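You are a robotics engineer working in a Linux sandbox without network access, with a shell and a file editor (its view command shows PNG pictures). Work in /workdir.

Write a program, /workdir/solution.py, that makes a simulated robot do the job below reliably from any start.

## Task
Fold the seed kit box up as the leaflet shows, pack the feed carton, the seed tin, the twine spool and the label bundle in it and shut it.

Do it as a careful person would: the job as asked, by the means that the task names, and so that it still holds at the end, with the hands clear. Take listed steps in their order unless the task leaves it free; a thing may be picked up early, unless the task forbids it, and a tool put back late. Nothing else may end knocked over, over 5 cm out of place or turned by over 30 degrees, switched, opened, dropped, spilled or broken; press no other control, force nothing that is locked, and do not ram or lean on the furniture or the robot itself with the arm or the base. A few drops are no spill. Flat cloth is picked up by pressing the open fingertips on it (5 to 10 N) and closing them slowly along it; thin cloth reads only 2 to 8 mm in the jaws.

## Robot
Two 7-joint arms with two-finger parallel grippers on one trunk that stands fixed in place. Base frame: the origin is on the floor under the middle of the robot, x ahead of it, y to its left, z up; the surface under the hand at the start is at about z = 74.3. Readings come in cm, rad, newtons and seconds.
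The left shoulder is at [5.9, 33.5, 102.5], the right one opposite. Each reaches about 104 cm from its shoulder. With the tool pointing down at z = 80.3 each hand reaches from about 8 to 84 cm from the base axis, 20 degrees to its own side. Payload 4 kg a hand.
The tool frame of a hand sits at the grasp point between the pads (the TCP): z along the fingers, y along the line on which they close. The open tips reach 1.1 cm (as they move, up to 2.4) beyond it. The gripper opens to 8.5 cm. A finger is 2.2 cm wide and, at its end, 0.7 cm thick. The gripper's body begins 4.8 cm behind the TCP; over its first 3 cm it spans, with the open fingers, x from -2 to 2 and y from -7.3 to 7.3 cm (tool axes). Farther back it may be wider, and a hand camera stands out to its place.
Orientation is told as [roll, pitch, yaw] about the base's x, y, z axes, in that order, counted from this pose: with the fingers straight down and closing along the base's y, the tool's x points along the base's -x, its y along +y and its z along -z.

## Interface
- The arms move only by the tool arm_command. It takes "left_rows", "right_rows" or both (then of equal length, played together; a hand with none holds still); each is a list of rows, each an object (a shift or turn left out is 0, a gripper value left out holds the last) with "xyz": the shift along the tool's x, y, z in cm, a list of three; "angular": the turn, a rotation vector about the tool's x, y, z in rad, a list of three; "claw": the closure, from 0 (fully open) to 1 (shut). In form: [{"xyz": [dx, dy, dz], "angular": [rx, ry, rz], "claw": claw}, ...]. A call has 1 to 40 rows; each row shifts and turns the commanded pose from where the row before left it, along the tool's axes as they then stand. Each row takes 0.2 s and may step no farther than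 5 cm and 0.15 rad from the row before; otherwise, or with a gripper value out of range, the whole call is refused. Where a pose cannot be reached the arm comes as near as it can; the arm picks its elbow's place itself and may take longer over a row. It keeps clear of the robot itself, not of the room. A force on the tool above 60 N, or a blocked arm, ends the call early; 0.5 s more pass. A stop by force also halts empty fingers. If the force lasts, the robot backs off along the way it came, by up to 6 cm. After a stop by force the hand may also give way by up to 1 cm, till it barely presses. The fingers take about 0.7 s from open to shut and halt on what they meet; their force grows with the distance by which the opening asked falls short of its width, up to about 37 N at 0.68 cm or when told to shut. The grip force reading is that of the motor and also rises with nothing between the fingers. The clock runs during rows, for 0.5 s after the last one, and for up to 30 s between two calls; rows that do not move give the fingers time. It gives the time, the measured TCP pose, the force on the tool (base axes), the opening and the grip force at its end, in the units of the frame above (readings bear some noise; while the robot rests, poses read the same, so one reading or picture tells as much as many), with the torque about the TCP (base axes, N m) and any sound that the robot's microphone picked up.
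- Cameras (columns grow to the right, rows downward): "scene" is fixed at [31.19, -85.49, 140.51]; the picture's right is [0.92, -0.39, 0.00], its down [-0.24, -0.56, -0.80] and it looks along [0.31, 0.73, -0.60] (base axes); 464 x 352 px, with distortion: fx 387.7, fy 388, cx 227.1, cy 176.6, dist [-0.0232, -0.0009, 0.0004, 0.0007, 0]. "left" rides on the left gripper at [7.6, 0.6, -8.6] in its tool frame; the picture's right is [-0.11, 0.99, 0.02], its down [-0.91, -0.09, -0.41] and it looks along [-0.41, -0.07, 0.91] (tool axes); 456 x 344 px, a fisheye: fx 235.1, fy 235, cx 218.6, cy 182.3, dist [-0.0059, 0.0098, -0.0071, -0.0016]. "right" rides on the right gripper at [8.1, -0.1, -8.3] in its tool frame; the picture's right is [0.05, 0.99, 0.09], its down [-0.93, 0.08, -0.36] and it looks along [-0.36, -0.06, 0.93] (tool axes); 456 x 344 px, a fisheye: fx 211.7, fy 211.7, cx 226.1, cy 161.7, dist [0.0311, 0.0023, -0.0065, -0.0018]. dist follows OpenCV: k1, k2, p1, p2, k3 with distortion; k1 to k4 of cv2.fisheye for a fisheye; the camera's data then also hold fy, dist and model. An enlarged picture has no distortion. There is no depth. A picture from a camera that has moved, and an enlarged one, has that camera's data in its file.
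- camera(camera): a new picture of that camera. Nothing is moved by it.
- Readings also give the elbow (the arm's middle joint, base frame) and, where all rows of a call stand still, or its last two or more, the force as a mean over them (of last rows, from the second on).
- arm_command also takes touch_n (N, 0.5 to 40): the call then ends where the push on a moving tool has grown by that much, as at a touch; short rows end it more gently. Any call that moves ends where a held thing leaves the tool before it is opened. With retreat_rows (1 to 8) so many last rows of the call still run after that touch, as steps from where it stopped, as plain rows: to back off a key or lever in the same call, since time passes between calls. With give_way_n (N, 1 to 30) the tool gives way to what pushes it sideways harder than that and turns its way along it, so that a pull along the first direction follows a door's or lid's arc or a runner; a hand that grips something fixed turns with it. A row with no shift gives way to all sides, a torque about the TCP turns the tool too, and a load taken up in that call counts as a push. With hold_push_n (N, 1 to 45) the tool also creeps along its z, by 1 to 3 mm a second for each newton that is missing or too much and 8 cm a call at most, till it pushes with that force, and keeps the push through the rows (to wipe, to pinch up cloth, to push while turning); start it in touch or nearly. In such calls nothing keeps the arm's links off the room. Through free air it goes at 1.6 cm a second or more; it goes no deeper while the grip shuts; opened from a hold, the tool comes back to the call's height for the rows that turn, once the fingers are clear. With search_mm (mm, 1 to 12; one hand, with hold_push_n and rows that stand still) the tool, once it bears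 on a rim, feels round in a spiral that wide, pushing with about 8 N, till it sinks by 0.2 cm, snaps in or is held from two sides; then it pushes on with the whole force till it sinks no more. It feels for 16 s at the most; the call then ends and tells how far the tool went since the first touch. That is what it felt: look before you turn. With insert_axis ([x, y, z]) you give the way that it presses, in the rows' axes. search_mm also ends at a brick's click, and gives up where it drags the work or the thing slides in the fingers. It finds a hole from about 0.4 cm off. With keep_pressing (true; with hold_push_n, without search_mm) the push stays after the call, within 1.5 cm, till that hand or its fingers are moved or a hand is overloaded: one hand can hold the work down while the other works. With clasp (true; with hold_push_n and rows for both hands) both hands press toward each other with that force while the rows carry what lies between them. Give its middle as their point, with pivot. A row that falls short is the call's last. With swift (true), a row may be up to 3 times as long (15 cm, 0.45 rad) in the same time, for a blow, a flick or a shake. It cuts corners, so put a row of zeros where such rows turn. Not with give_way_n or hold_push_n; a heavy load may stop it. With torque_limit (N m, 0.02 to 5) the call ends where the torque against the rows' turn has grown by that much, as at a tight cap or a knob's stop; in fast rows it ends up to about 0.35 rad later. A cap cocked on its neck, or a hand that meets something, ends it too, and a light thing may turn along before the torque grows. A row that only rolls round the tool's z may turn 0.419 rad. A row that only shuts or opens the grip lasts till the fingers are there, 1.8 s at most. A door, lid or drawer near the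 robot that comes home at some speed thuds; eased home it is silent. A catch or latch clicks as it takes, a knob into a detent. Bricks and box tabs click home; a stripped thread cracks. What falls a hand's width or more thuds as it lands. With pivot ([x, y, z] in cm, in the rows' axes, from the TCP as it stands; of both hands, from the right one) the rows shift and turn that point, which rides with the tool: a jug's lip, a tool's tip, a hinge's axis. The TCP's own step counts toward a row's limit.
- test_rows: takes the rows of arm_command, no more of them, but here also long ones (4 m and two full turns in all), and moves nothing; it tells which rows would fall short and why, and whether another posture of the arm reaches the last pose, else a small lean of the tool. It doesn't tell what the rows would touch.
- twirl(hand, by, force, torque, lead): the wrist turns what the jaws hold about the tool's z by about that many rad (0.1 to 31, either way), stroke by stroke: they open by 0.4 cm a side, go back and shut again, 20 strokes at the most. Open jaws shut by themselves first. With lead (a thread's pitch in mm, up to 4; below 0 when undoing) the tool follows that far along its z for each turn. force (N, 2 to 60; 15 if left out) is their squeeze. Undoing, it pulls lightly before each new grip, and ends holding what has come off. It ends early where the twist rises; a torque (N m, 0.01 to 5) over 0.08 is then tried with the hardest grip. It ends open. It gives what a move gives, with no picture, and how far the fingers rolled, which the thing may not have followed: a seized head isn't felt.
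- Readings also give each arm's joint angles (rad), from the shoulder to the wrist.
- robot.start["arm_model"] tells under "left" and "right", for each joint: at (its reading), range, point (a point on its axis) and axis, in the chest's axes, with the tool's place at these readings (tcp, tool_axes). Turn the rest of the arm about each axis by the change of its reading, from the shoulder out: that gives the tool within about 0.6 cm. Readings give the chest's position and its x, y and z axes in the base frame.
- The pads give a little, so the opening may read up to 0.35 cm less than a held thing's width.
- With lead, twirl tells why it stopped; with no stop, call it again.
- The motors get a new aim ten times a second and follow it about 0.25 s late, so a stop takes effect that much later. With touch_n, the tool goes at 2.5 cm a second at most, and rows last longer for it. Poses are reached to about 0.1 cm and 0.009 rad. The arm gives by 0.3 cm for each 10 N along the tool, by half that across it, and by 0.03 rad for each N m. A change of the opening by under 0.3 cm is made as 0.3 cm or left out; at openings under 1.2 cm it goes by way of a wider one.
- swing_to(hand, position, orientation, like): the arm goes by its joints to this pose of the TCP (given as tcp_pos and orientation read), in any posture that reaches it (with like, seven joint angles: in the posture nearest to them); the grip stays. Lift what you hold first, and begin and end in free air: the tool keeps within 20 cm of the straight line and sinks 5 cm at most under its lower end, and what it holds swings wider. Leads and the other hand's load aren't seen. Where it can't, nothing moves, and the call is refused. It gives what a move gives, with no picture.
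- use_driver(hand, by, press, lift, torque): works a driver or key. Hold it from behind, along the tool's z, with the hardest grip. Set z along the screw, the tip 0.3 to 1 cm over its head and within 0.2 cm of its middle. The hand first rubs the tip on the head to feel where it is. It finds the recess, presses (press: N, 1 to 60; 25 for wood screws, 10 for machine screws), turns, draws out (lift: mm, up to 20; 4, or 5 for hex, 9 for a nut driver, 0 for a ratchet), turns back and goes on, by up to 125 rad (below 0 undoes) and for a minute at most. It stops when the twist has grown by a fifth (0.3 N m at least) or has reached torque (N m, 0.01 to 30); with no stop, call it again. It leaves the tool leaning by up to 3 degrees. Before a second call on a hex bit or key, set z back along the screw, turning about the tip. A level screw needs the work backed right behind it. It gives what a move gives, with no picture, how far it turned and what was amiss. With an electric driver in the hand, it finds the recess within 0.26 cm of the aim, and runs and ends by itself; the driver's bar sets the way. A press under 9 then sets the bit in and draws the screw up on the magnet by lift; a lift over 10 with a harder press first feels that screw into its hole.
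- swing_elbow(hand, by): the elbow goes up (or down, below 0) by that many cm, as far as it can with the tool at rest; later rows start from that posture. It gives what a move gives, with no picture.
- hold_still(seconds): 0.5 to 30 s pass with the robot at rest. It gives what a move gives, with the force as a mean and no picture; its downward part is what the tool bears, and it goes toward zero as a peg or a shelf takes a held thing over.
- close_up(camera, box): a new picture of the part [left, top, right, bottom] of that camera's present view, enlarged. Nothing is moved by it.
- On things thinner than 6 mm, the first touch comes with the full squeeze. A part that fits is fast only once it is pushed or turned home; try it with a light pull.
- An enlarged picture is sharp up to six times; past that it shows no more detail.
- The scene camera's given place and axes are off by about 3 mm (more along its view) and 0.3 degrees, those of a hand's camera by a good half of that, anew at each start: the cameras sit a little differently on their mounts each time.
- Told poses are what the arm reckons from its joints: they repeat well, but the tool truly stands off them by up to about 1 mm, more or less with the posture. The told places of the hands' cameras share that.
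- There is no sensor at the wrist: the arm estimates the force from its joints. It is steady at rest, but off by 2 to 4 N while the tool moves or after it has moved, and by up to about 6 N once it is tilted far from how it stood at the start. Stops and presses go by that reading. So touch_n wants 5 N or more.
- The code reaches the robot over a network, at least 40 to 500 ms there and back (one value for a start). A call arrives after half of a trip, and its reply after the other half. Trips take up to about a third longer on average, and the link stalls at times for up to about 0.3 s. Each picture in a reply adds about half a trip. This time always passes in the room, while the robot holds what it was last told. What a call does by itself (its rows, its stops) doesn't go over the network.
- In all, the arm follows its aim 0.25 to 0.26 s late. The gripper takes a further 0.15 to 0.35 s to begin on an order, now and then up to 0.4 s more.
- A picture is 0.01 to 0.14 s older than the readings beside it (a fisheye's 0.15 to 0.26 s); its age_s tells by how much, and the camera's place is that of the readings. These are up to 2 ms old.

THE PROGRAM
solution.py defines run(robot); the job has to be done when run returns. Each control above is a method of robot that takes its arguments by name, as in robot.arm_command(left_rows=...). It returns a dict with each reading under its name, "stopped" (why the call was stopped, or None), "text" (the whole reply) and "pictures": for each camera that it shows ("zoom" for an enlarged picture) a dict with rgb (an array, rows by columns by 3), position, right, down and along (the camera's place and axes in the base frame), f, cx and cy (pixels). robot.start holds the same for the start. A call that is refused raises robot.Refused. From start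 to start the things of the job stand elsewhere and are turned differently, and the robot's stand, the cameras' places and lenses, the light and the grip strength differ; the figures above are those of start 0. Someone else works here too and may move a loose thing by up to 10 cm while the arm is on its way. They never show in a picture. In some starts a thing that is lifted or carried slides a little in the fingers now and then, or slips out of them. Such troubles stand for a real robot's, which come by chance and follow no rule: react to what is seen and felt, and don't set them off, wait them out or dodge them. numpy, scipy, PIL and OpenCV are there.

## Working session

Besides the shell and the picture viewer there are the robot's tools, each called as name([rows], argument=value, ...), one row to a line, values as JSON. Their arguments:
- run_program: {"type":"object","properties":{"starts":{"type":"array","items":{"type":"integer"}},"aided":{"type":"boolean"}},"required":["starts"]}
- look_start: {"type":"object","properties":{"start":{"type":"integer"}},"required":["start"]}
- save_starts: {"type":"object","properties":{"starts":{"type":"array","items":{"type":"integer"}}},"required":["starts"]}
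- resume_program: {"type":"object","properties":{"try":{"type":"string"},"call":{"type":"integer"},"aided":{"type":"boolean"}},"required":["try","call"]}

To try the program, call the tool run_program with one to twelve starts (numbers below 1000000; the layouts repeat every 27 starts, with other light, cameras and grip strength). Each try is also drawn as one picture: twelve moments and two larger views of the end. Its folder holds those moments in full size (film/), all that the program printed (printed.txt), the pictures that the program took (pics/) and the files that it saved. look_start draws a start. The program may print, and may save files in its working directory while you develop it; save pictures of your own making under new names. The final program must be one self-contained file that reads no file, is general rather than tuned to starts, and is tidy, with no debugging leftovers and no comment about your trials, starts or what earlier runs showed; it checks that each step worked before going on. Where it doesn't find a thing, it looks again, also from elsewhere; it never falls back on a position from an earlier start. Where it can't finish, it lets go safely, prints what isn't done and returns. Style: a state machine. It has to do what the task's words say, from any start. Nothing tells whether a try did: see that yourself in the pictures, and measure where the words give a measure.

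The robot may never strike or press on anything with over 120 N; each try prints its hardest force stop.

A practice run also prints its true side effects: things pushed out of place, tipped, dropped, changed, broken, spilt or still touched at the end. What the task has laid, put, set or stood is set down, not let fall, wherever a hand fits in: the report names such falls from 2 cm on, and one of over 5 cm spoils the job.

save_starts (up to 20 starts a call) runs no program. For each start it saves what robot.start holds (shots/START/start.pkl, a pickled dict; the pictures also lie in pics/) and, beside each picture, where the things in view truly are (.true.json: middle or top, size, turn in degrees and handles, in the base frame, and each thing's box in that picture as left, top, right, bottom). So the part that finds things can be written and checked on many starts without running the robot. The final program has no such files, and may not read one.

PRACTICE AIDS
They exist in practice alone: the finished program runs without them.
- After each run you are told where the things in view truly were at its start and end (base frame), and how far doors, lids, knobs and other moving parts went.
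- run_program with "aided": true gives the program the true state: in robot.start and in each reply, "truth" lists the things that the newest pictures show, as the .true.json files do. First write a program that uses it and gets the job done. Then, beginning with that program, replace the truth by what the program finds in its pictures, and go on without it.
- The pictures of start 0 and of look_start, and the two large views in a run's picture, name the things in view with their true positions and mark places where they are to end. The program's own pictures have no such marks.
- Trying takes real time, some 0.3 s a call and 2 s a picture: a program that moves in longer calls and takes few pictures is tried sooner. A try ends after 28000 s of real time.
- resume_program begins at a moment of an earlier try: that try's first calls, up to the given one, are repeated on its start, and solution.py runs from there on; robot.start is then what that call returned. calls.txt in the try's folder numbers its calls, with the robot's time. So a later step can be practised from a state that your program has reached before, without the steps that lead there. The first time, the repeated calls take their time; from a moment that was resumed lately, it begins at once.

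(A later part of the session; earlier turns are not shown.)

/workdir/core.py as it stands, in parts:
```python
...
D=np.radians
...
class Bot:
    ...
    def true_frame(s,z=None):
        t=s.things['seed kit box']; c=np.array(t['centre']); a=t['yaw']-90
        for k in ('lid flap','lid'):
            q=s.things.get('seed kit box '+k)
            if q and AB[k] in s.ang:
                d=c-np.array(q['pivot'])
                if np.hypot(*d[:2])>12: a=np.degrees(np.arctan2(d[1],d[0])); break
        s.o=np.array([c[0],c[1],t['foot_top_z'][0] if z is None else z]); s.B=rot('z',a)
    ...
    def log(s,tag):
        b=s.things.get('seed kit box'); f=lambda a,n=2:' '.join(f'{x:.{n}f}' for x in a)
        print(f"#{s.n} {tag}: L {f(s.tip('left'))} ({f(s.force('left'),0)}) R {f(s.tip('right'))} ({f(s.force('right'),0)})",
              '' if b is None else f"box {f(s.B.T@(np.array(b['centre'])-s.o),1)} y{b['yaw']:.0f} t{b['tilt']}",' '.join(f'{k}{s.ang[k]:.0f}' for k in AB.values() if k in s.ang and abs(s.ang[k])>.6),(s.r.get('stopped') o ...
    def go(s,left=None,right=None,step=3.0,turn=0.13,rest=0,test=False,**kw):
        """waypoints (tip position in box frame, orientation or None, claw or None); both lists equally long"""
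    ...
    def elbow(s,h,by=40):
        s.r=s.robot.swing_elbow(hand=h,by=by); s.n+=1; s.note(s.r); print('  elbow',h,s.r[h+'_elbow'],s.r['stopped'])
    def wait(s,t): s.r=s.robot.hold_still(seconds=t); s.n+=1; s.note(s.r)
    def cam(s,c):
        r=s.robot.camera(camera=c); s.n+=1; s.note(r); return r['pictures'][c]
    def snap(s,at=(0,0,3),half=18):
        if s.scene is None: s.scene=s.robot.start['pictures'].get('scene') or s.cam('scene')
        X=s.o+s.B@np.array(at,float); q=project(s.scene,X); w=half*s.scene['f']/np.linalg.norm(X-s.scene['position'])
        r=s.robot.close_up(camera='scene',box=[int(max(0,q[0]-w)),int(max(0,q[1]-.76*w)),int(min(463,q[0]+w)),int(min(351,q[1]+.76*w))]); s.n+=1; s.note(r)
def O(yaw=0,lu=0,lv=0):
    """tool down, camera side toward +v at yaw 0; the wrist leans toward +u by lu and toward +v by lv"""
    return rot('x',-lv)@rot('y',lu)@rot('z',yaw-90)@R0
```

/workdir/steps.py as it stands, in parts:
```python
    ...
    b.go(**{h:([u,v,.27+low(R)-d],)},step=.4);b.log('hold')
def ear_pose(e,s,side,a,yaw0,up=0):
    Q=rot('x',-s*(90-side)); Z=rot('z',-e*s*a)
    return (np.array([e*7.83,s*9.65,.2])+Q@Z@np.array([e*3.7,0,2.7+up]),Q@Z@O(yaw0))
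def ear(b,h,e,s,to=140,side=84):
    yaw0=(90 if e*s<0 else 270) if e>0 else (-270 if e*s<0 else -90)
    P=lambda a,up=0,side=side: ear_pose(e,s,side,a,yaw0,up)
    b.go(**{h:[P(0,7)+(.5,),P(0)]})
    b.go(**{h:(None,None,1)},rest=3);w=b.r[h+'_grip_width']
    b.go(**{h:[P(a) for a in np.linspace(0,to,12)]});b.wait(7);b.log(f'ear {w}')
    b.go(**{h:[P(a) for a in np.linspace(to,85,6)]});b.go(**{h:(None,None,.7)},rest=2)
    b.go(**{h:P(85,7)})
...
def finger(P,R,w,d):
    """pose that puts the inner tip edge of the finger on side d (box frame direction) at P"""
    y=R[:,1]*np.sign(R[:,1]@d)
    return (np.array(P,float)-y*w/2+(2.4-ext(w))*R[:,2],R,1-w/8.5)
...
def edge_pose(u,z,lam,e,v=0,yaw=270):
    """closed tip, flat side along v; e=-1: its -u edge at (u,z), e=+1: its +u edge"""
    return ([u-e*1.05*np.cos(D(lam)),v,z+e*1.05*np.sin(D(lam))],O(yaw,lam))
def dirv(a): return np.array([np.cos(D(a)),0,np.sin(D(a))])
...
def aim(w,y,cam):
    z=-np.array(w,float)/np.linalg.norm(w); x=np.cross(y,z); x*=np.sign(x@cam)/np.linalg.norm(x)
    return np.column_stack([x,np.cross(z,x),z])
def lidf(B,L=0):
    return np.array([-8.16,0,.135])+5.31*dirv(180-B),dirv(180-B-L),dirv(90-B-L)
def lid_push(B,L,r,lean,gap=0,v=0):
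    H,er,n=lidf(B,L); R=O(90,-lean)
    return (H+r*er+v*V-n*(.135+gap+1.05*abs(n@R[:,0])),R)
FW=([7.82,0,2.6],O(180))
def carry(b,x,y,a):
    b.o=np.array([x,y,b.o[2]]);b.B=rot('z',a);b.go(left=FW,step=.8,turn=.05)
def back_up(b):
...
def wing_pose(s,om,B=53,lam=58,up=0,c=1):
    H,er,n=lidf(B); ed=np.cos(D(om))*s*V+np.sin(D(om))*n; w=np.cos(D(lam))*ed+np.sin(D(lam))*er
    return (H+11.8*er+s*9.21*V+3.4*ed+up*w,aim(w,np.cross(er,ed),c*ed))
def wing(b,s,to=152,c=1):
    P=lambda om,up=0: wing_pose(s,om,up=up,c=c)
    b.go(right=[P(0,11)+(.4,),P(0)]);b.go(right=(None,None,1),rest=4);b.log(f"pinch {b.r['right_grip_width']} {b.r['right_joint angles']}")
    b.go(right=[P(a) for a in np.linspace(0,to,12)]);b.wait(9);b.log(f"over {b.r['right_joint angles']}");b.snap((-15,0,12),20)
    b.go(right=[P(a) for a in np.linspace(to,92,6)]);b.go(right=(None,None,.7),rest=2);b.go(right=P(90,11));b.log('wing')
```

```bash
cd /workdir && cat > kin.py <<'E'
import numpy as np
from scipy.spatial.transform import Rotation as Rot
def posture(h,p,R,sw=0):
    S=np.array([5.9,33.5 if h=='left' else -33.5,102.5]); W=p-31*R[:,2]; d=np.linalg.norm(W-S); e=(W-S)/d
    dd=min(d,73.49); a=(42.1**2-31.4**2+dd*dd)/(2*dd); hh=np.sqrt(max(0,42.1**2-a*a))
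    up=np.array([0,0,1.])-e*e[2]; up/=np.linalg.norm(up); E=S+a*e+hh*(up*np.cos(sw)+np.cross(e,up)*np.sin(sw))
    f=(W-E)/np.linalg.norm(W-E); z=R[:,2]; q6=np.degrees(np.arccos(f@z)); a6=-np.cross(f,z)
    q7=np.degrees(np.arctan2(np.cross(a6,R[:,1])@-z,a6@R[:,1]))
    return d,q6,q7
def show(h,P,x=50,y=3,a=90,z=74):
    B=Rot.from_euler('z',a,degrees=True).as_matrix(); R=B@P[1]; p=np.array([x,y,z])+B@np.array(P[0])-2.4*R[:,2]
    return '%.0f/%.0f/%.0f'%posture(h,p,R)
E
cat > t.py <<'E'
exec(open('core.py').read());exec(open('steps.py').read());from kin import *
for s,lam,x,a,c in ((-1,58,50,82,1),(-1,58,47,75,1),(-1,70,48,80,1),(-1,75,50,85,1),(-1,58,47,60,1),(1,58,53,103,1),(1,58,53,103,-1),(1,75,52,95,-1),(1,75,52,95,1)):
    print(s,lam,x,a,c,[show('right',wing_pose(s,om,lam=lam,up=up,c=c),x,3,a) for om,up in ((0,8),(0,0),(25,0),(50,0),(90,0),(90,8),(120,0),(152,0))])
E
python3 t.py
```

```text
-1 58 50 82 1 ['74/128/-9', '70/107/5', '70/104/22', '67/93/40', '57/63/66', '60/75/66', '47/35/85', '35/4/-173']
-1 58 47 75 1 ['66/104/7', '62/91/11', '63/89/24', '61/81/38', '52/57/58', '55/69/58', '43/32/69', '31/5/-15']
-1 70 48 80 1 ['64/93/11', '60/82/14', '60/79/31', '58/72/48', '52/52/80', '54/64/78', '44/34/112', '36/20/-178']
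-1 75 50 85 1 ['66/94/10', '63/83/14', '63/80/33', '61/74/53', '55/57/90', '57/68/88', '48/43/126', '42/34/180']
-1 58 47 60 1 ['55/86/11', '51/75/15', '53/74/22', '53/68/31', '47/51/41', '51/65/40', '40/34/38', '29/21/-7']
1 58 53 103 1 ['28/49/-93', '27/43/-76', '29/23/-126', '36/23/140', '50/57/85', '54/70/85', '59/80/64', '65/100/41']
1 58 53 103 -1 ['28/49/87', '27/43/104', '29/23/54', '36/23/-40', '50/57/-95', '54/70/-95', '59/80/-116', '65/100/-139']
1 75 52 95 -1 ['33/52/55', '30/41/69', '32/35/25', '36/37/-22', '44/51/-77', '47/64/-80', '49/62/-106', '53/71/-132']
1 75 52 95 1 ['33/52/-125', '30/41/-111', '32/35/-155', '36/37/158', '44/51/103', '47/64/100', '49/62/74', '53/71/48']
```

```bash
cd /workdir && python3 - <<'E'
s=open('steps.py').read()
s=s.replace("def ear_pose(e,s,side,a,yaw0,up=0):","def ear_pose(e,s,side,a,yaw0,up=0):\n    rr=3.7 if e>0 else 4.3").replace("np.array([e*3.7,0,2.7+up])","np.array([e*rr,0,2.7+up])")
s=s.replace("def ear(b,h,e,s,to=140,side=84):","def ear(b,h,e,s,to=140,side=84,a0=0):\n    if e<0: to=152")
s=s.replace("[P(0,7)+(.5,),P(0)]","[P(a0,7)+(.5,),P(a0)]").replace("np.linspace(0,to,12)]});b.wait(7)","np.linspace(a0,to,12)]});b.wait(7)").replace("np.linspace(to,85,6)","np.linspace(to,.61*to,6)").replace("P(85,7)","P(.6*to,7)")
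s=s.replace("def wing(b,s,to=152,c=1):\n    P=lambda om,up=0: wing_pose(s,om,up=up,c=c)","def wing(b,s,to=152,c=1,lam=60):\n    P=lambda om,up=0: wing_pose(s,om,up=up,c=c,lam=lam)").replace("P(0,11)","P(0,7)").replace("P(90,11)","P(90,8)")
open('steps.py','w').write(s)
E
cat > exp.py <<'E'
def main(b):
    b.cam('scene');b.true_frame()
    b.go(left=[([3,5,12],),([7.8,0,9],O(180),.6),FW]);b.go(left=(None,None,1),rest=4)
    b.elbow('left');b.elbow('right')
    b.go(right=([-16,8,12],O(-250)))
    ear(b,'right',-1,-1,side=89,a0=82);ear(b,'right',-1,1,side=89,a0=82);b.log('ears')
    b.go(left=(None,None,.6),rest=2)
    back_up(b)
    carry(b,47,3,70)
    b.go(right=[([-30,-5,28],O(-180,-25))])
    wing(b,-1,lam=62)
    carry(b,52,3,103)
    b.go(right=[([-25,0,28],O(-180,-25))])
    wing(b,1,c=-1,lam=62)
    b.go(right=[([-10,25,28],)]);b.snap((-10,0,8),25);b.log('end')
E
cat core.py steps.py exp.py > solution.py
```

```text
(no output)
```

resume_program(try="036_start17", call=96, aided=true)

```text
start 17: the program ran to its end; ended at 453 s after 53 calls; force stops 0; side effects: kit box front is still touched; kit box inner is still touched; picture: runs/039_start17/film.png
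truly, at the start (base frame, cm): seed kit box middle [60.4, 3.7, 74.1], turned 163.0 degrees; feed carton middle [70.6, 27.3, 75.0], turned 174.0 degrees; seed kit box inside top [60.4, 3.5, 74.3], turned 163.0 degrees; seed tin middle [48.3, 33.0, 75.0], turned 90.0 degrees; twine spool middle [72.2, -20.5, 74.9], turned 4.0 degrees; label bundle middle [47.0, -36.2, 74.8], turned 128.0 degrees; seed kit box lid flap middle [51.3, -25.9, 74.1], turned to 0.0 degrees (shut 90.0, open 0.0); seed kit box lid middle [54.2, -16.5, 74.1], turned to 0.0 degrees (shut 90.0, open 0.0); seed kit box right lid wing middle [43.4, -13.5, 74.1], turned to 0.0 degrees (shut 90.0, open 0.0); seed kit box right front ear middle [51.8, 17.6, 74.1], turned to -0.0 degrees (shut 90.0, open 0.0); seed kit box left lid wing middle [64.9, -20.1, 74.1], turned to 0.0 degrees (shut 90.0, open 0.0); seed kit box back wall middle [57.2, -6.7, 74.1], turned to -0.0 degrees (shut 90.0, open 0.0); seed kit box right side middle [48.6, 7.3, 74.1], turned to 0.0 degrees (shut 90.0, open 0.0); seed kit box inner wall middle [65.3, 19.7, 74.1], turned to -0.0 degrees (shut 90.0, open 0.0); seed kit box wall top middle [64.5, 16.9, 74.1], turned to -0.0 degrees (shut 90.0, open 0.0); seed kit box front wall middle [63.6, 14.0, 74.1], turned to -0.0 degrees (shut 90.0, open 0.0)
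truly, at the end (base frame, cm): seed kit box middle [52.0, 3.0, 74.1], turned -167.0 degrees; feed carton middle [70.6, 27.3, 75.0], turned 174.0 degrees; seed kit box inside top [52.0, 2.8, 74.3], turned -167.0 degrees; seed tin middle [48.3, 33.0, 75.0], turned 90.0 degrees; twine spool middle [72.2, -20.5, 74.9], turned 4.0 degrees; label bundle middle [47.0, -36.2, 74.8], turned 128.0 degrees; seed kit box wall top middle [50.2, 10.6, 79.4], turned to 89.5 degrees (shut 90.0, open 0.0); seed kit box inner wall middle [50.3, 10.3, 76.8], turned to 91.1 degrees (shut 90.0, open 0.0); seed kit box front wall middle [50.1, 11.0, 76.8], turned to 89.7 degrees (shut 90.0, open 0.0); seed kit box left front ear middle [56.8, 12.1, 76.8], turned to 89.6 degrees (shut 90.0, open 0.0); seed kit box right front ear middle [43.6, 9.1, 76.8], turned to 89.6 degrees (shut 90.0, open 0.0); seed kit box left side middle [61.4, 5.2, 76.8], turned to 89.5 degrees (shut 90.0, open 0.0); seed kit box right side middle [42.5, 0.8, 76.8], turned to 89.2 degrees (shut 90.0, open 0.0); seed kit box left back ear middle [60.3, -3.1, 76.8], turned to 90.5 degrees (shut 90.0, open 0.0); seed kit box right back ear middle [47.1, -6.1, 76.8], turned to 90.5 degrees (shut 90.0, open 0.0); seed kit box back wall middle [54.3, -7.1, 75.7], turned to 36.0 degrees (shut 90.0, open 0.0)
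truly, parts that move: seed kit box lid flap turns from 90 (shut) to 0 (open) degrees: 0 at the start, 0 to 0 on the way, 0 at the end; seed kit box lid turns from 90 (shut) to 0 (open) degrees: 0 at the start, -1 to 11.9 on the way, -0.6 at the end; seed kit box right lid wing turns from 90 (shut) to 0 (open) degrees: 0 at the start, 0 to 0.2 on the way, 0.2 at the end; seed kit box right front ear turns from 90 (shut) to 0 (open) degrees: -0 at the start, -0 to 89.9 on the way, 89.6 at the end; seed kit box left lid wing turns from 90 (shut) to 0 (open) degrees: 0 at the start, 0 to 0.1 on the way, 0.1 at the end; seed kit box back wall turns from 90 (shut) to 0 (open) degrees: -0 at the start, -2.3 to 39.3 on the way, 36 at the end; seed kit box right side turns from 90 (shut) to 0 (open) degrees: 0 at the start, 0 to 89.3 on the way, 89.2 at the end; seed kit box inner wall turns from 90 (shut) to 0 (open) degrees: -0 at the start, -0 to 91.1 on the way, 91.1 at the end
  elbow left [31.2, 17.2, 132.29] None
  elbow right [3.39, -13.92, 139.9] None
#10 ear 0.29: L 7.87 0.03 2.59 (3 -0 1) R -3.95 -7.72 2.94 (-3 -0 -1) box 0.0 0.0 0.2 y-180 t0 Ls89 Rs89 Rfe90 Lbe152 Rbe82 F90 T90 I90 
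#17 ear 0.31: L 7.90 0.02 2.60 (3 -1 0) R -3.98 7.67 2.93 (-3 -0 -1) box 0.0 0.0 0.1 y180 t0 Ls90 Rs89 Rfe90 Lbe91 Rbe152 F90 T90 I90 
#20 ears: L 7.88 0.03 2.60 (2 -0 1) R -7.62 5.55 9.96 (-1 -1 -1) box 0.0 0.0 0.1 y180 t0 Ls90 Rs89 Rfe90 Lbe91 Rbe91 F90 T90 I90 
0.96
#24 pitched: L 9.67 0.04 2.22 (0 1 -0) R -41.86 0.04 16.00 (-0 0 -2) box 2.0 0.0 5.3 y180 t40 Ls90 Rs89 Rfe90 Lbe91 Rbe91 F90 T90 I91 B-2 
#25 under: L 9.67 0.01 2.23 (-0 1 0) R -20.35 0.05 19.58 (-3 1 -1) box 2.0 0.0 5.3 y-180 t40 Ls90 Rs89 Rfe90 F90 T90 I91 Lid-1 
#28 down: L 7.84 0.01 2.69 (2 0 3) R -19.57 0.05 14.28 (-2 1 -1) box 0.0 0.0 0.3 y-180 t1 Ls90 Rs89 Rfe90 F90 T90 I91 Lid12 
#30 up: L 7.85 0.01 2.67 (2 2 4) R -7.48 0.02 18.41 (-2 -0 -1) box 0.0 0.0 0.1 y180 t0 Ls90 Rs89 Rfe90 F90 T90 I91 Lid8 
#31 off: L 7.83 0.01 2.66 (2 0 4) R -28.25 0.03 19.20 (1 2 -2) box 0.0 0.0 0.1 y180 t0 Ls90 Rs89 Rfe90 Rbe91 F90 T90 I91 B39 
#35 pinch 0.0 [-0.164, 0.833, -0.052, 1.408, -0.644, 1.388, 0.218]: L 7.82 0.04 2.64 (0 0 3) R -18.34 -12.48 13.78 (-2 -0 -2) box -0.0 0.1 0.1 y160 t0 Ls90 Rs89 Rfe90 Rbe90 F90 T90 I91 
#37 over [0.634, 0.236, 0.225, 2.353, 0.665, -0.019, 1.059]: L 7.82 0.01 2.63 (-0 -1 2) R -17.09 -6.12 14.76 (-1 -1 -1) box 0.0 0.0 0.1 y160 t0 Ls90 Rs89 Rfe90 Rbe90 F90 T90 I91 
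#41 wing: L 7.82 0.03 2.63 (1 1 2) R -16.91 -9.12 23.76 (1 0 -1) box -0.0 0.1 0.1 y160 t0 Ls90 Rs89 Lfe90 Rfe90 Lbe90 Rbe90 F90 T89 I91 
#45 pinch 0.0 [-0.525, 0.449, -0.408, 2.388, -1.491, 0.565, 1.623]: L 7.87 0.04 2.61 (1 -0 4) R -18.38 12.69 13.82 (-1 1 -1) box 0.0 0.0 0.1 y-167 t0 Ls90 Rs89 Lfe90 Rfe90 F90 T90 I91 
#47 over [0.37, 0.892, 0.463, 1.145, -0.595, 1.724, -2.176]: L 7.87 0.03 2.62 (2 1 4) R -17.18 6.25 14.77 (1 1 -0) box 0.0 0.0 0.1 y-167 t0 Ls90 Rs89 Lfe90 Rfe90 F90 T90 I91 
#51 wing: L 7.88 0.03 2.61 (-0 -2 2) R -17.00 9.23 23.78 (-1 -0 -1) box 0.0 0.0 0.1 y-167 t0 Ls90 Rs89 Lfe90 Rfe90 Lbe90 Rbe90 F90 T90 I91 
#53 end: L 7.87 0.04 2.61 (0 -0 3) R -9.95 25.10 28.07 (-2 -1 -1) box 0.0 0.0 0.1 y-167 t0 Ls90 Rs89 Lfe90 Rfe90 Lbe90 Rbe90 F90 T90 I91 B36
```

```bash
cd /workdir && cat > t.py <<'E'
exec(open('core.py').read());exec(open('steps.py').read());from kin import *
for s,lam,x,a,c in ((-1,60,47,70,1),(-1,60,50,65,1),(-1,45,48,60,1),(1,60,52,103,-1),(1,60,52,108,-1),(1,50,53,110,-1),(1,60,49,112,-1)):
    print(s,lam,x,a,c,[show('right',wing_pose(s,om,38,lam=lam,up=up,c=c),x,3,a) for om,up in ((0,8),(0,0),(25,0),(50,0),(90,0),(90,8),(120,0),(152,0))])
E
python3 t.py; sed -n '120,132p' runs/039*/calls.txt
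```

```text
-1 60 47 70 1 ['60/94/30', '56/84/35', '55/77/48', '52/66/62', '42/39/90', '44/52/85', '32/15/144', '21/38/-95']
-1 60 50 65 1 ['58/91/30', '54/81/34', '54/75/46', '51/64/60', '42/37/85', '44/50/80', '33/12/136', '22/37/-93']
-1 45 48 60 1 ['61/101/27', '56/91/32', '56/84/39', '53/72/46', '44/44/48', '47/57/47', '34/21/13', '22/43/-71']
1 60 52 103 -1 ['32/62/96', '31/58/106', '30/45/68', '35/37/11', '47/55/-64', '51/68/-67', '56/77/-95', '64/98/-122']
1 60 52 108 -1 ['37/66/89', '35/60/98', '34/48/62', '38/41/10', '50/60/-62', '53/72/-64', '59/82/-93', '67/104/-122']
1 50 53 110 -1 ['33/65/104', '33/62/112', '31/44/78', '36/30/11', '51/58/-72', '55/71/-74', '63/88/-99', '72/122/-126']
1 60 49 112 -1 ['38/68/88', '36/61/97', '35/50/62', '38/43/12', '49/60/-58', '53/73/-61', '58/82/-90', '66/104/-119']
120 362.8 s arm_command
121 365.3 s arm_command
122 365.6 s camera
123 365.9 s close_up
124 368.4 s arm_command
125 371.4 s arm_command
126 380.1 s hold_still
127 384.5 s arm_command
128 386.6 s arm_command
129 389.6 s arm_command
130 392.1 s arm_command
131 394.7 s arm_command
132 400.4 s arm_command
```

```bash
cd /workdir && python3 - <<'E'
s=open('steps.py').read()
s=s[:s.index("def wing(b,s")]+'''def wing(b,s,to=152,c=1,lam=60):
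    P=lambda om,up=0,B=37: wing_pose(s,om,B,up=up,c=c,lam=lam)
    b.go(right=[P(0,7)+(.2,),P(0)]);b.go(right=(None,None,1),rest=4);b.log(f"pinch {b.r['right_grip_width']}")
    b.go(right=[P(a,0,np.interp(a,[0,90],[37,52])) for a in np.linspace(0,to,12)]);b.wait(9);print(b.r['right_grip_width']);b.cam('right');b.log("over")
    b.go(right=[P(a,0,np.interp(a,[92,to],[42,52])) for a in np.linspace(to,92,6)]);b.go(right=(None,None,.7),rest=2);b.go(right=P(90,8,42));b.cam('right');b.log('wing')
def flap_pose(ph,B=37,lam=35,up=0):
    H,er,n=lidf(B); ef=dirv(180-B-ph); w=np.cos(D(lam))*ef+np.sin(D(lam))*V
    return (H+15.28*er+2*V+2.4*ef+up*w,aim(w,np.cross(V,ef),-V))
def flap(b,to=100):
    b.go(right=[flap_pose(0,up=8)+(.2,),flap_pose(0)]);b.go(right=(None,None,1),rest=4);b.log(f"pinch {b.r['right_grip_width']}")
    b.go(right=[flap_pose(a) for a in np.linspace(0,to,9)]);b.wait(6);b.cam('right');b.log("over")
    b.go(right=[flap_pose(a) for a in np.linspace(to,60,5)]);b.go(right=(None,None,.6),rest=2);b.go(right=flap_pose(60,up=8));b.cam('right');b.log('flap')
'''
open('steps.py','w').write(s)
s=open('core.py').read()
s=s.replace("if k in s.ang and abs(s.ang[k])>.6)","if k in s.ang and abs(s.ang[k])>.6 and not (k in 'Ls Rs Lfe Rfe Lbe Rbe F T I'.split() and abs(s.ang[k]-90)<1.6))")
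open('core.py','w').write(s)
E
cat > exp.py <<'E'
def main(b):
    b.cam('scene');b.true_frame()
    carry(b,48,3,74)
    b.go(right=[([-34,-5,24],O(-180,-35))])
    wing(b,-1,lam=60)
    carry(b,51,3,105)
    b.go(right=[([-28,0,26],O(-180,-35))])
    wing(b,1,c=-1,lam=60)
    flap(b)
    b.go(right=[([-20,25,28],)]);carry(b,53,3,90);b.snap((-10,0,8),25);b.log('end')
E
cat core.py steps.py exp.py > solution.py
```

```text
(no output)
```

resume_program(try="039_start17", call=127, aided=true)

```text
start 17: the program ran to its end; ended at 482 s after 36 calls; force stops 0; side effects: kit box front is still touched; kit box inner is still touched; picture: runs/040_start17/film.png
truly, at the start (base frame, cm): seed kit box middle [60.4, 3.7, 74.1], turned 163.0 degrees; feed carton middle [70.6, 27.3, 75.0], turned 174.0 degrees; seed kit box inside top [60.4, 3.5, 74.3], turned 163.0 degrees; seed tin middle [48.3, 33.0, 75.0], turned 90.0 degrees; twine spool middle [72.2, -20.5, 74.9], turned 4.0 degrees; label bundle middle [47.0, -36.2, 74.8], turned 128.0 degrees; seed kit box lid flap middle [51.3, -25.9, 74.1], turned to 0.0 degrees (shut 90.0, open 0.0); seed kit box lid middle [54.2, -16.5, 74.1], turned to 0.0 degrees (shut 90.0, open 0.0); seed kit box right lid wing middle [43.4, -13.5, 74.1], turned to 0.0 degrees (shut 90.0, open 0.0); seed kit box right front ear middle [51.8, 17.6, 74.1], turned to -0.0 degrees (shut 90.0, open 0.0); seed kit box left lid wing middle [64.9, -20.1, 74.1], turned to 0.0 degrees (shut 90.0, open 0.0); seed kit box back wall middle [57.2, -6.7, 74.1], turned to -0.0 degrees (shut 90.0, open 0.0); seed kit box right side middle [48.6, 7.3, 74.1], turned to 0.0 degrees (shut 90.0, open 0.0); seed kit box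 inner wall middle [65.3, 19.7, 74.1], turned to -0.0 degrees (shut 90.0, open 0.0); seed kit box wall top middle [64.5, 16.9, 74.1], turned to -0.0 degrees (shut 90.0, open 0.0); seed kit box front wall middle [63.6, 14.0, 74.1], turned to -0.0 degrees (shut 90.0, open 0.0)
truly, at the end (base frame, cm): seed kit box middle [53.0, 3.0, 74.1], turned -180.0 degrees; feed carton middle [70.6, 27.3, 75.0], turned 174.0 degrees; seed kit box inside top [53.0, 2.8, 74.3], turned -180.0 degrees; seed tin middle [48.3, 33.0, 75.0], turned 90.0 degrees; twine spool middle [72.2, -20.5, 74.9], turned 4.0 degrees; label bundle middle [47.0, -36.2, 74.8], turned 128.0 degrees; seed kit box wall top middle [53.0, 10.8, 79.4], turned to 89.6 degrees (shut 90.0, open 0.0); seed kit box inner wall middle [53.0, 10.5, 76.8], turned to 91.0 degrees (shut 90.0, open 0.0); seed kit box front wall middle [53.0, 11.2, 76.8], turned to 89.7 degrees (shut 90.0, open 0.0); seed kit box left front ear middle [59.7, 10.9, 76.8], turned to 89.6 degrees (shut 90.0, open 0.0); seed kit box right front ear middle [46.2, 10.8, 76.8], turned to 89.6 degrees (shut 90.0, open 0.0); seed kit box left side middle [62.7, 3.0, 76.8], turned to 89.5 degrees (shut 90.0, open 0.0); seed kit box right side middle [43.3, 3.0, 76.8], turned to 89.2 degrees (shut 90.0, open 0.0); seed kit box left back ear middle [59.8, -4.8, 76.8], turned to 90.5 degrees (shut 90.0, open 0.0); seed kit box right back ear middle [46.3, -4.8, 76.8], turned to 90.5 degrees (shut 90.0, open 0.0); seed kit box back wall middle [53.0, -7.3, 75.7], turned to 36.3 degrees (shut 90.0, open 0.0)
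truly, parts that move: seed kit box lid flap turns from 90 (shut) to 0 (open) degrees: 0 at the start, -26.2 to 99.7 on the way, 57.7 at the end; seed kit box lid turns from 90 (shut) to 0 (open) degrees: 0 at the start, -1 to 11.9 on the way, -0.5 at the end; seed kit box right lid wing turns from 90 (shut) to 0 (open) degrees: 0 at the start, 0 to 150.7 on the way, 89.7 at the end; seed kit box right front ear turns from 90 (shut) to 0 (open) degrees: -0 at the start, -0 to 89.9 on the way, 89.6 at the end; seed kit box left lid wing turns from 90 (shut) to 0 (open) degrees: 0 at the start, -0.2 to 150.1 on the way, 89.3 at the end; seed kit box back wall turns from 90 (shut) to 0 (open) degrees: -0 at the start, -2.3 to 42.5 on the way, 36.3 at the end; seed kit box right side turns from 90 (shut) to 0 (open) degrees: 0 at the start, 0 to 89.3 on the way, 89.2 at the end; seed kit box inner wall turns from 90 (shut) to 0 (open) degrees: -0 at the start, -0 to 91.1 on the way, 91 at the end
#5 pinch 0.29: L 7.80 0.04 2.61 (1 2 6) R -21.86 -12.51 10.46 (-3 1 -1) box 0.0 0.0 0.1 y164 t0  
0.31
#8 over: L 7.88 0.07 2.62 (1 0 4) R -17.54 -6.17 14.58 (-3 -4 2) box -0.0 0.1 0.1 y164 t0 Lid1 Flap-26 Lw150 
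#12 wing: L 7.81 0.02 2.59 (1 2 6) R -21.10 -9.17 21.79 (-1 1 -2) box -0.1 -0.0 0.1 y164 t0 Flap-12 Lw89 
#16 pinch 0.29: L 7.83 0.05 2.60 (1 -0 4) R -21.76 12.68 10.48 (-3 3 -1) box 0.0 0.0 0.1 y-165 t0 Flap-12 
0.31
#19 over: L 7.85 -0.00 2.64 (1 -1 4) R -17.42 6.28 14.64 (-1 3 2) box 0.0 0.1 0.2 y-165 t0 Flap-26 Lw89 Rw151 
#23 wing: L 7.85 0.05 2.59 (0 0 5) R -21.06 9.25 21.78 (-1 2 -2) box 0.0 0.1 0.1 y-165 t0 B38 Flap-12 Rw90 
#25 pinch 0.29: L 7.87 0.06 2.59 (2 -0 6) R -26.48 2.06 14.04 (-3 2 0) box 0.0 0.0 0.1 y-165 t0 Rw90 
#28 over: L 7.86 0.07 2.57 (1 -1 6) R -22.80 2.07 14.20 (-2 1 1) box 0.0 0.1 0.1 y-165 t0 Lid2 Flap100 Lw89 Rw90 
#32 flap: L 7.85 0.05 2.57 (1 -3 4) R -23.48 6.62 21.51 (-2 1 -3) box 0.0 0.0 0.1 y-165 t0 Flap58 Rw90 
#36 end: L 7.86 -0.01 2.54 (2 1 4) R -25.71 20.93 28.07 (-2 1 -1) box 0.0 0.0 0.1 y-180 t0 B36
```

```bash
cd /workdir && cat >> steps.py <<'E'
def flap_push(L,ph,d=2.7,gap=0):
    H,er,n=lidf(89,L); R=O(180,50)
    return (H+15.28*er+d*dirv(91-L-ph)+(.135+.45+gap)*dirv(181-L-ph),R)
def close(b):
    R=O(180,50)
    b.go(left=[([7.8,0,9],),([7.8,0,8],R,1),([7.7,0,6.4],)],right=[([-36,5,24],O(90,-45),1),lid_push(36,0,19,70,3),lid_push(36,0,13,70,1.5)])
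    b.go(left=([7.7,0,5.2],),step=.4);b.log('hold')
    b.go(right=[lid_push(*a) for a in ((55,0,13,65),(75,3,13,55),(90,8,12,45),(90,30,10,35))],step=1.2);b.cam('left');b.log('30')
    for a in ((90,42,8.5,30),(90,52,7.5,27),(90,60,7,25)):
        b.go(right=lid_push(*a),step=.6);b.cam('left');b.log(a[1])
    b.snap()
    b.go(left=[([9,0,6.8],),([13,0,8],),([12,0,14],),flap_push(60,58,gap=1.5)],step=1.5)
    b.go(left=[flap_push(60,p) for p in (58,70,80,90,101)],step=.6);b.cam('left');b.log('flap')
    b.go(left=[flap_push(L,101) for L in (68,77)],right=[lid_push(90,L,7,25) for L in (68,77)],step=.6);b.cam('left');b.log('in');b.snap()
    b.go(left=[([10,0,8],),([9,0,12],),([5,0,11],O(180,25))],step=1.5);b.log('off')
    b.go(left=([5.5,0,5.2],),right=lid_push(90,89,6,25),step=.5,rest=4);b.cam('left');b.log('press');b.wait(8)
    b.go(left=([14,0,18],),right=([-16,0,18],));b.cam('left');b.log('free');b.wait(20);b.cam('left');b.log('later');b.snap()
E
cat > exp.py <<'E'
def main(b):
    b.cam('scene');b.true_frame()
    b.go(left=(None,None,.6),rest=2)
    close(b)
E
cat core.py steps.py exp.py > solution.py
```

```text
(no output)
```

resume_program(try="040_start17", call=163, aided=true)

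```text
start 17: the program ran to its end; ended at 554 s after 29 calls; force stops 0; side effects: none; picture: runs/041_start17/film.png
truly, at the start (base frame, cm): seed kit box middle [60.4, 3.7, 74.1], turned 163.0 degrees; feed carton middle [70.6, 27.3, 75.0], turned 174.0 degrees; seed kit box inside top [60.4, 3.5, 74.3], turned 163.0 degrees; seed tin middle [48.3, 33.0, 75.0], turned 90.0 degrees; twine spool middle [72.2, -20.5, 74.9], turned 4.0 degrees; label bundle middle [47.0, -36.2, 74.8], turned 128.0 degrees; seed kit box lid flap middle [51.3, -25.9, 74.1], turned to 0.0 degrees (shut 90.0, open 0.0); seed kit box lid middle [54.2, -16.5, 74.1], turned to 0.0 degrees (shut 90.0, open 0.0); seed kit box right lid wing middle [43.4, -13.5, 74.1], turned to 0.0 degrees (shut 90.0, open 0.0); seed kit box right front ear middle [51.8, 17.6, 74.1], turned to -0.0 degrees (shut 90.0, open 0.0); seed kit box left lid wing middle [64.9, -20.1, 74.1], turned to 0.0 degrees (shut 90.0, open 0.0); seed kit box back wall middle [57.2, -6.7, 74.1], turned to -0.0 degrees (shut 90.0, open 0.0); seed kit box right side middle [48.6, 7.3, 74.1], turned to 0.0 degrees (shut 90.0, open 0.0); seed kit box inner wall middle [65.3, 19.7, 74.1], turned to -0.0 degrees (shut 90.0, open 0.0); seed kit box wall top middle [64.5, 16.9, 74.1], turned to -0.0 degrees (shut 90.0, open 0.0); seed kit box front wall middle [63.6, 14.0, 74.1], turned to -0.0 degrees (shut 90.0, open 0.0)
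truly, at the end (base frame, cm): seed kit box middle [52.8, 2.5, 74.1], turned 180.0 degrees; feed carton middle [70.6, 27.3, 75.0], turned 174.0 degrees; seed kit box inside top [52.8, 2.3, 74.3], turned 180.0 degrees; seed tin middle [48.3, 33.0, 75.0], turned 90.0 degrees; twine spool middle [72.2, -20.5, 74.9], turned 4.0 degrees; label bundle middle [47.0, -36.2, 74.8], turned 128.0 degrees; seed kit box lid flap middle [52.7, -4.5, 95.0], turned to 11.6 degrees (shut 90.0, open 0.0); seed kit box lid middle [52.7, -7.3, 85.6], turned to 54.2 degrees (shut 90.0, open 0.0); seed kit box left lid wing middle [62.0, -5.3, 85.4], turned to 88.9 degrees (shut 90.0, open 0.0); seed kit box right lid wing middle [43.5, -5.1, 85.4], turned to 89.3 degrees (shut 90.0, open 0.0); seed kit box wall top middle [52.8, 10.4, 79.4], turned to 88.6 degrees (shut 90.0, open 0.0); seed kit box front wall middle [52.8, 10.7, 76.8], turned to 89.5 degrees (shut 90.0, open 0.0); seed kit box back wall middle [52.7, -7.4, 76.1], turned to 49.5 degrees (shut 90.0, open 0.0); seed kit box inner wall middle [52.8, 10.0, 76.8], turned to 90.6 degrees (shut 90.0, open 0.0); seed kit box right front ear middle [46.1, 10.4, 76.8], turned to 89.6 degrees (shut 90.0, open 0.0); seed kit box left back ear middle [59.5, -5.4, 76.8], turned to 89.1 degrees (shut 90.0, open 0.0)
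truly, parts that move: seed kit box lid flap turns from 90 (shut) to 0 (open) degrees: 0 at the start, -26.2 to 99.7 on the way, 11.6 at the end; seed kit box lid turns from 90 (shut) to 0 (open) degrees: 0 at the start, -0.8 to 91.7 on the way, 54.2 at the end; seed kit box right lid wing turns from 90 (shut) to 0 (open) degrees: 0 at the start, 0 to 150.7 on the way, 89.3 at the end; seed kit box right front ear turns from 90 (shut) to 0 (open) degrees: -0 at the start, -0 to 89.6 on the way, 89.6 at the end; seed kit box left lid wing turns from 90 (shut) to 0 (open) degrees: 0 at the start, -0.2 to 150.1 on the way, 88.9 at the end; seed kit box back wall turns from 90 (shut) to 0 (open) degrees: -0 at the start, -0 to 90.5 on the way, 49.5 at the end; seed kit box right side turns from 90 (shut) to 0 (open) degrees: 0 at the start, 0 to 89.3 on the way, 89.2 at the end; seed kit box inner wall turns from 90 (shut) to 0 (open) degrees: -0 at the start, -0 to 91 on the way, 90.6 at the end
#4 hold: L 7.69 0.06 5.78 (3 2 12) R -24.47 0.12 8.80 (-2 2 -2) box 0.0 0.0 0.1 y-180 t0 Flap58 Lw89 Rw90 
#6 30: L 7.70 0.05 5.78 (2 2 12) R -3.67 0.14 14.44 (-4 1 -1) box 0.0 0.0 0.1 y-180 t0 B90 Lid29 Flap58 Lw89 Rw90 
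#8 42: L 7.70 0.05 5.78 (2 2 12) R -2.84 0.11 12.11 (-3 1 1) box 0.0 0.0 0.1 y-180 t0 B90 Lid41 Flap58 Lw89 Rw90 
#10 52: L 7.70 0.05 5.78 (3 2 12) R -2.45 0.09 10.33 (-2 -0 2) box 0.0 0.0 0.1 y-180 t0 B90 Lid51 Flap58 Lw89 Rw90 
#12 60: L 7.70 0.05 5.78 (2 2 12) R -2.26 0.07 9.23 (-3 -1 3) box 0.0 0.0 0.1 y-180 t0 B90 Lid59 Flap58 Lw89 Rw90 
#17 flap: L 6.47 0.02 10.94 (0 -0 0) R -2.25 0.10 9.17 (-2 0 2) box -0.9 0.0 0.1 y-180 t0 B90 Lid62 Flap72 Lw89 Rw90 
#19 in: L 7.46 0.05 6.44 (1 0 2) R -1.41 0.09 7.35 (-2 -1 2) box -1.2 0.0 0.1 y-180 t0 B90 Lid78 Flap62 Lw89 Rw90 
#21 off: L 5.11 0.00 10.97 (-0 1 1) R -1.44 0.08 7.36 (-2 -1 2) box -1.2 0.0 0.1 y-180 t0 B90 Lid78 Flap58 Lw89 Rw90 
#23 press: L 5.41 -0.02 5.92 (1 2 14) R -2.13 0.19 6.13 (-2 2 1) box -1.2 0.0 0.1 y-180 t0 B88 Lid91 Rw89 
#26 free: L 14.09 0.01 18.01 (0 -0 1) R -15.98 0.13 17.94 (0 0 -1) box -0.5 0.2 0.1 y180 t0 B50 Lid54 Flap12 Lw89 Rw89 
#28 later: L 14.10 0.02 18.01 (1 -0 1) R -15.95 0.13 17.91 (0 0 -1) box -0.5 0.2 0.1 y180 t0 B50 Lid54 Flap12 Lw89 Rw89
```

```bash
cd /workdir && python3 - <<'E'
s=open('steps.py').read()
i=s.index("    b.go(right=[lid_push(*a) for a in ((55")
s=s[:i]+'''    b.go(right=[lid_push(*a) for a in ((55,0,13,65),(75,3,13,55),(90,8,12,45),(90,30,10,35))],step=1.2)
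    b.go(right=[lid_push(*a) for a in ((90,42,8.5,30),(90,52,7.5,27),(90,61,7,25))],step=.6);b.cam('left');b.log('60')
    b.go(left=[([9,0,6.8],),([13,0,8],),([12,0,14],),flap_push(60,58,gap=1.5),flap_push(61,62)],step=1.5)
    b.go(right=[lid_push(90,61,4,25,1),([-11,0,7.5],),edge_pose(-9.6,4,-25,1,0,90),edge_pose(-8.2,4,-25,1,0,90)],step=1.2);b.cam('left');b.log('stop')
    b.go(left=[flap_push(61,p) for p in (70,80,90,104)],step=.5);b.cam('left');b.log('flap')
    b.go(left=[flap_push(L,104) for L in (68,77)],step=.6);b.cam('left');b.log('in');b.snap()
    b.go(left=[([10,0,8],),([9,0,12],),([5,0,11],O(180,25))],step=1.5);b.cam('left');b.log('off')
    b.go(left=([5.5,0,5.2],),step=.5,rest=4);b.cam('left');b.log('press');b.wait(8)
    b.go(left=([14,0,18],),right=[([-12,0,6],),([-16,0,18],)]);b.cam('left');b.log('free');b.wait(20);b.cam('left');b.log('later');b.snap()
'''
open('steps.py','w').write(s)
E
cat core.py steps.py exp.py > solution.py
```

```text
(no output)
```

resume_program(try="040_start17", call=163, aided=true)

```text
start 17: the program ran to its end; ended at 556 s after 26 calls; force stops 0; side effects: none; picture: runs/042_start17/film.png
truly, at the start (base frame, cm): seed kit box middle [60.4, 3.7, 74.1], turned 163.0 degrees; feed carton middle [70.6, 27.3, 75.0], turned 174.0 degrees; seed kit box inside top [60.4, 3.5, 74.3], turned 163.0 degrees; seed tin middle [48.3, 33.0, 75.0], turned 90.0 degrees; twine spool middle [72.2, -20.5, 74.9], turned 4.0 degrees; label bundle middle [47.0, -36.2, 74.8], turned 128.0 degrees; seed kit box lid flap middle [51.3, -25.9, 74.1], turned to 0.0 degrees (shut 90.0, open 0.0); seed kit box lid middle [54.2, -16.5, 74.1], turned to 0.0 degrees (shut 90.0, open 0.0); seed kit box right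 lid wing middle [43.4, -13.5, 74.1], turned to 0.0 degrees (shut 90.0, open 0.0); seed kit box right front ear middle [51.8, 17.6, 74.1], turned to -0.0 degrees (shut 90.0, open 0.0); seed kit box left lid wing middle [64.9, -20.1, 74.1], turned to 0.0 degrees (shut 90.0, open 0.0); seed kit box back wall middle [57.2, -6.7, 74.1], turned to -0.0 degrees (shut 90.0, open 0.0); seed kit box right side middle [48.6, 7.3, 74.1], turned to 0.0 degrees (shut 90.0, open 0.0); seed kit box inner wall middle [65.3, 19.7, 74.1], turned to -0.0 degrees (shut 90.0, open 0.0); seed kit box wall top middle [64.5, 16.9, 74.1], turned to -0.0 degrees (shut 90.0, open 0.0); seed kit box front wall middle [63.6, 14.0, 74.1], turned to -0.0 degrees (shut 90.0, open 0.0)
truly, at the end (base frame, cm): seed kit box middle [53.0, 6.2, 74.1], turned 180.0 degrees; feed carton middle [70.6, 27.3, 75.0], turned 174.0 degrees; seed kit box inside top [53.0, 6.0, 74.3], turned 180.0 degrees; seed tin middle [48.3, 33.0, 75.0], turned 90.0 degrees; twine spool middle [72.2, -20.5, 74.9], turned 4.0 degrees; label bundle middle [47.0, -36.2, 74.8], turned 128.0 degrees; seed kit box lid flap middle [53.0, -3.7, 94.6], turned to 57.9 degrees (shut 90.0, open 0.0); seed kit box lid middle [53.0, -5.5, 85.8], turned to 40.0 degrees (shut 90.0, open 0.0); seed kit box wall top middle [53.1, 14.0, 79.4], turned to 88.6 degrees (shut 90.0, open 0.0); seed kit box right lid wing middle [43.8, -3.5, 86.2], turned to 89.7 degrees (shut 90.0, open 0.0); seed kit box left lid wing middle [62.3, -3.5, 86.2], turned to 89.3 degrees (shut 90.0, open 0.0); seed kit box front wall middle [53.1, 14.4, 76.8], turned to 89.5 degrees (shut 90.0, open 0.0); seed kit box inner wall middle [53.1, 13.6, 76.8], turned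 to 90.6 degrees (shut 90.0, open 0.0); seed kit box back wall middle [53.0, -3.7, 76.1], turned to 49.4 degrees (shut 90.0, open 0.0); seed kit box right back ear middle [46.3, -1.7, 76.8], turned to 88.9 degrees (shut 90.0, open 0.0); seed kit box left back ear middle [59.8, -1.7, 76.8], turned to 89.2 degrees (shut 90.0, open 0.0)
truly, parts that move: seed kit box lid flap turns from 90 (shut) to 0 (open) degrees: 0 at the start, 0 to 95 on the way, 57.9 at the end; seed kit box lid turns from 90 (shut) to 0 (open) degrees: 0 at the start, -0.6 to 78.1 on the way, 40 at the end; seed kit box right lid wing turns from 90 (shut) to 0 (open) degrees: 0 at the start, 0 to 89.7 on the way, 89.7 at the end; seed kit box right front ear turns from 90 (shut) to 0 (open) degrees: -0 at the start, -0 to -0 on the way, -0 at the end; seed kit box left lid wing turns from 90 (shut) to 0 (open) degrees: 0 at the start, 0 to 89.3 on the way, 89.3 at the end; seed kit box back wall turns from 90 (shut) to 0 (open) degrees: -0 at the start, -0 to 90.5 on the way, 49.4 at the end; seed kit box right side turns from 90 (shut) to 0 (open) degrees: 0 at the start, 0 to 89.2 on the way, 89.2 at the end; seed kit box inner wall turns from 90 (shut) to 0 (open) degrees: -0 at the start, -0 to 91 on the way, 90.6 at the end
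#4 hold: L 7.69 0.06 5.78 (3 2 12) R -24.47 0.12 8.80 (-2 2 -2) box 0.0 0.0 0.1 y-180 t0 Flap58 Lw89 Rw90 
#7 60: L 7.70 0.05 5.78 (3 2 12) R -2.18 0.07 9.04 (-2 0 1) box 0.0 0.0 0.1 y-180 t0 B90 Lid60 Flap58 Lw89 Rw90 
#10 stop: L 7.70 0.04 12.18 (1 1 2) R -9.21 0.12 3.47 (-2 1 -3) box 0.1 -0.0 0.1 y-180 t0 B90 Lid59 Flap58 Rw90 
#12 flap: L 6.43 -0.01 10.68 (3 1 2) R -9.35 0.11 3.49 (-5 1 -3) box 0.0 0.0 0.1 y-180 t0 B89 Lid61 Flap93 Rw90 
#14 in: L 7.31 -0.01 6.44 (4 0 1) R -9.37 0.09 3.48 (-5 1 -3) box -0.0 -0.1 0.1 y-180 t0 B88 Lid78 Flap95 Rw90 
#18 off: L 5.10 0.00 11.03 (1 -1 2) R -9.17 0.12 3.49 (-2 1 -1) box 3.1 -0.0 0.1 y180 t0 B53 Lid40 Flap58 Lw89 Rw90 
#20 press: L 5.48 0.06 5.22 (-0 -0 2) R -9.17 0.12 3.49 (-2 1 -1) box 3.2 -0.0 0.1 y180 t0 B53 Lid40 
#23 free: L 13.98 0.00 17.99 (-0 -1 1) R -16.05 0.09 17.94 (-1 1 -3) box 3.2 -0.0 0.1 y180 t0 B49 Lid40 Flap58 Lw89 Rw90 
#25 later: L 13.98 0.00 18.00 (-0 -1 1) R -16.08 0.05 17.93 (-2 0 -3) box 3.2 -0.0 0.1 y180 t0 B49 Lid40 Flap58 Lw89 Rw90
```

```bash
cd /workdir && python3 - <<'E'
s=open('steps.py').read()
s=s.replace('''R=O(180,50)
    return (H+15.28*er+d*dirv(91-L-ph)+(.135+.45+gap)*dirv(181-L-ph),R)''','''R=O(180,25)
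    return finger(H+15.28*er+d*dirv(91-L-ph)+(.135+gap)*dirv(181-L-ph),R,4.8,[1,0,0])''')
i=s.index("    b.go(left=[([9,0,6.8],),([13,0,8],)")
s=s[:i]+'''    b.go(left=[([9,0,6.8],),([13,0,8],),([12,0,16],),([7,0,16],O(180,25),1-4.8/8.5),flap_push(60,58,gap=1.5),flap_push(61,64)],step=1.5)
    b.go(right=[lid_push(90,61,4,25,1),([-11,0,7.5],),edge_pose(-9.6,4,-25,1,0,90),edge_pose(-8.1,4,-25,1,0,90)],step=1.2);b.cam('left');b.log('stop')
    b.go(left=[flap_push(61,p) for p in (70,80,90,106)],step=.5);b.cam('left');b.log('flap')
    b.go(left=[flap_push(L,106) for L in (68,77)],step=.6);b.cam('left');b.log('in');b.snap()
    b.go(left=[finger([2.9,0,z],O(180,l),4.8,[-1,0,0]) for z,l in ((6.8,12),(5.4,-3))],step=.4,turn=.06,rest=3);b.cam('left');b.log('down');b.wait(6)
    b.go(left=[([5,0,9],),([5,0,8],None,1)],step=1.5,rest=3);b.cam('left');b.log('off')
    b.go(left=([5.5,0,4.8],),step=.5,rest=4);b.cam('left');b.log('press');b.wait(3)
    b.go(left=([14,0,18],),right=[([-12,0,4],),([-16,0,18],)]);b.cam('left');b.log('free');b.wait(20);b.cam('left');b.log('later');b.snap()
'''
open('steps.py','w').write(s)
E
cat core.py steps.py exp.py > solution.py
```

```text
(no output)
```

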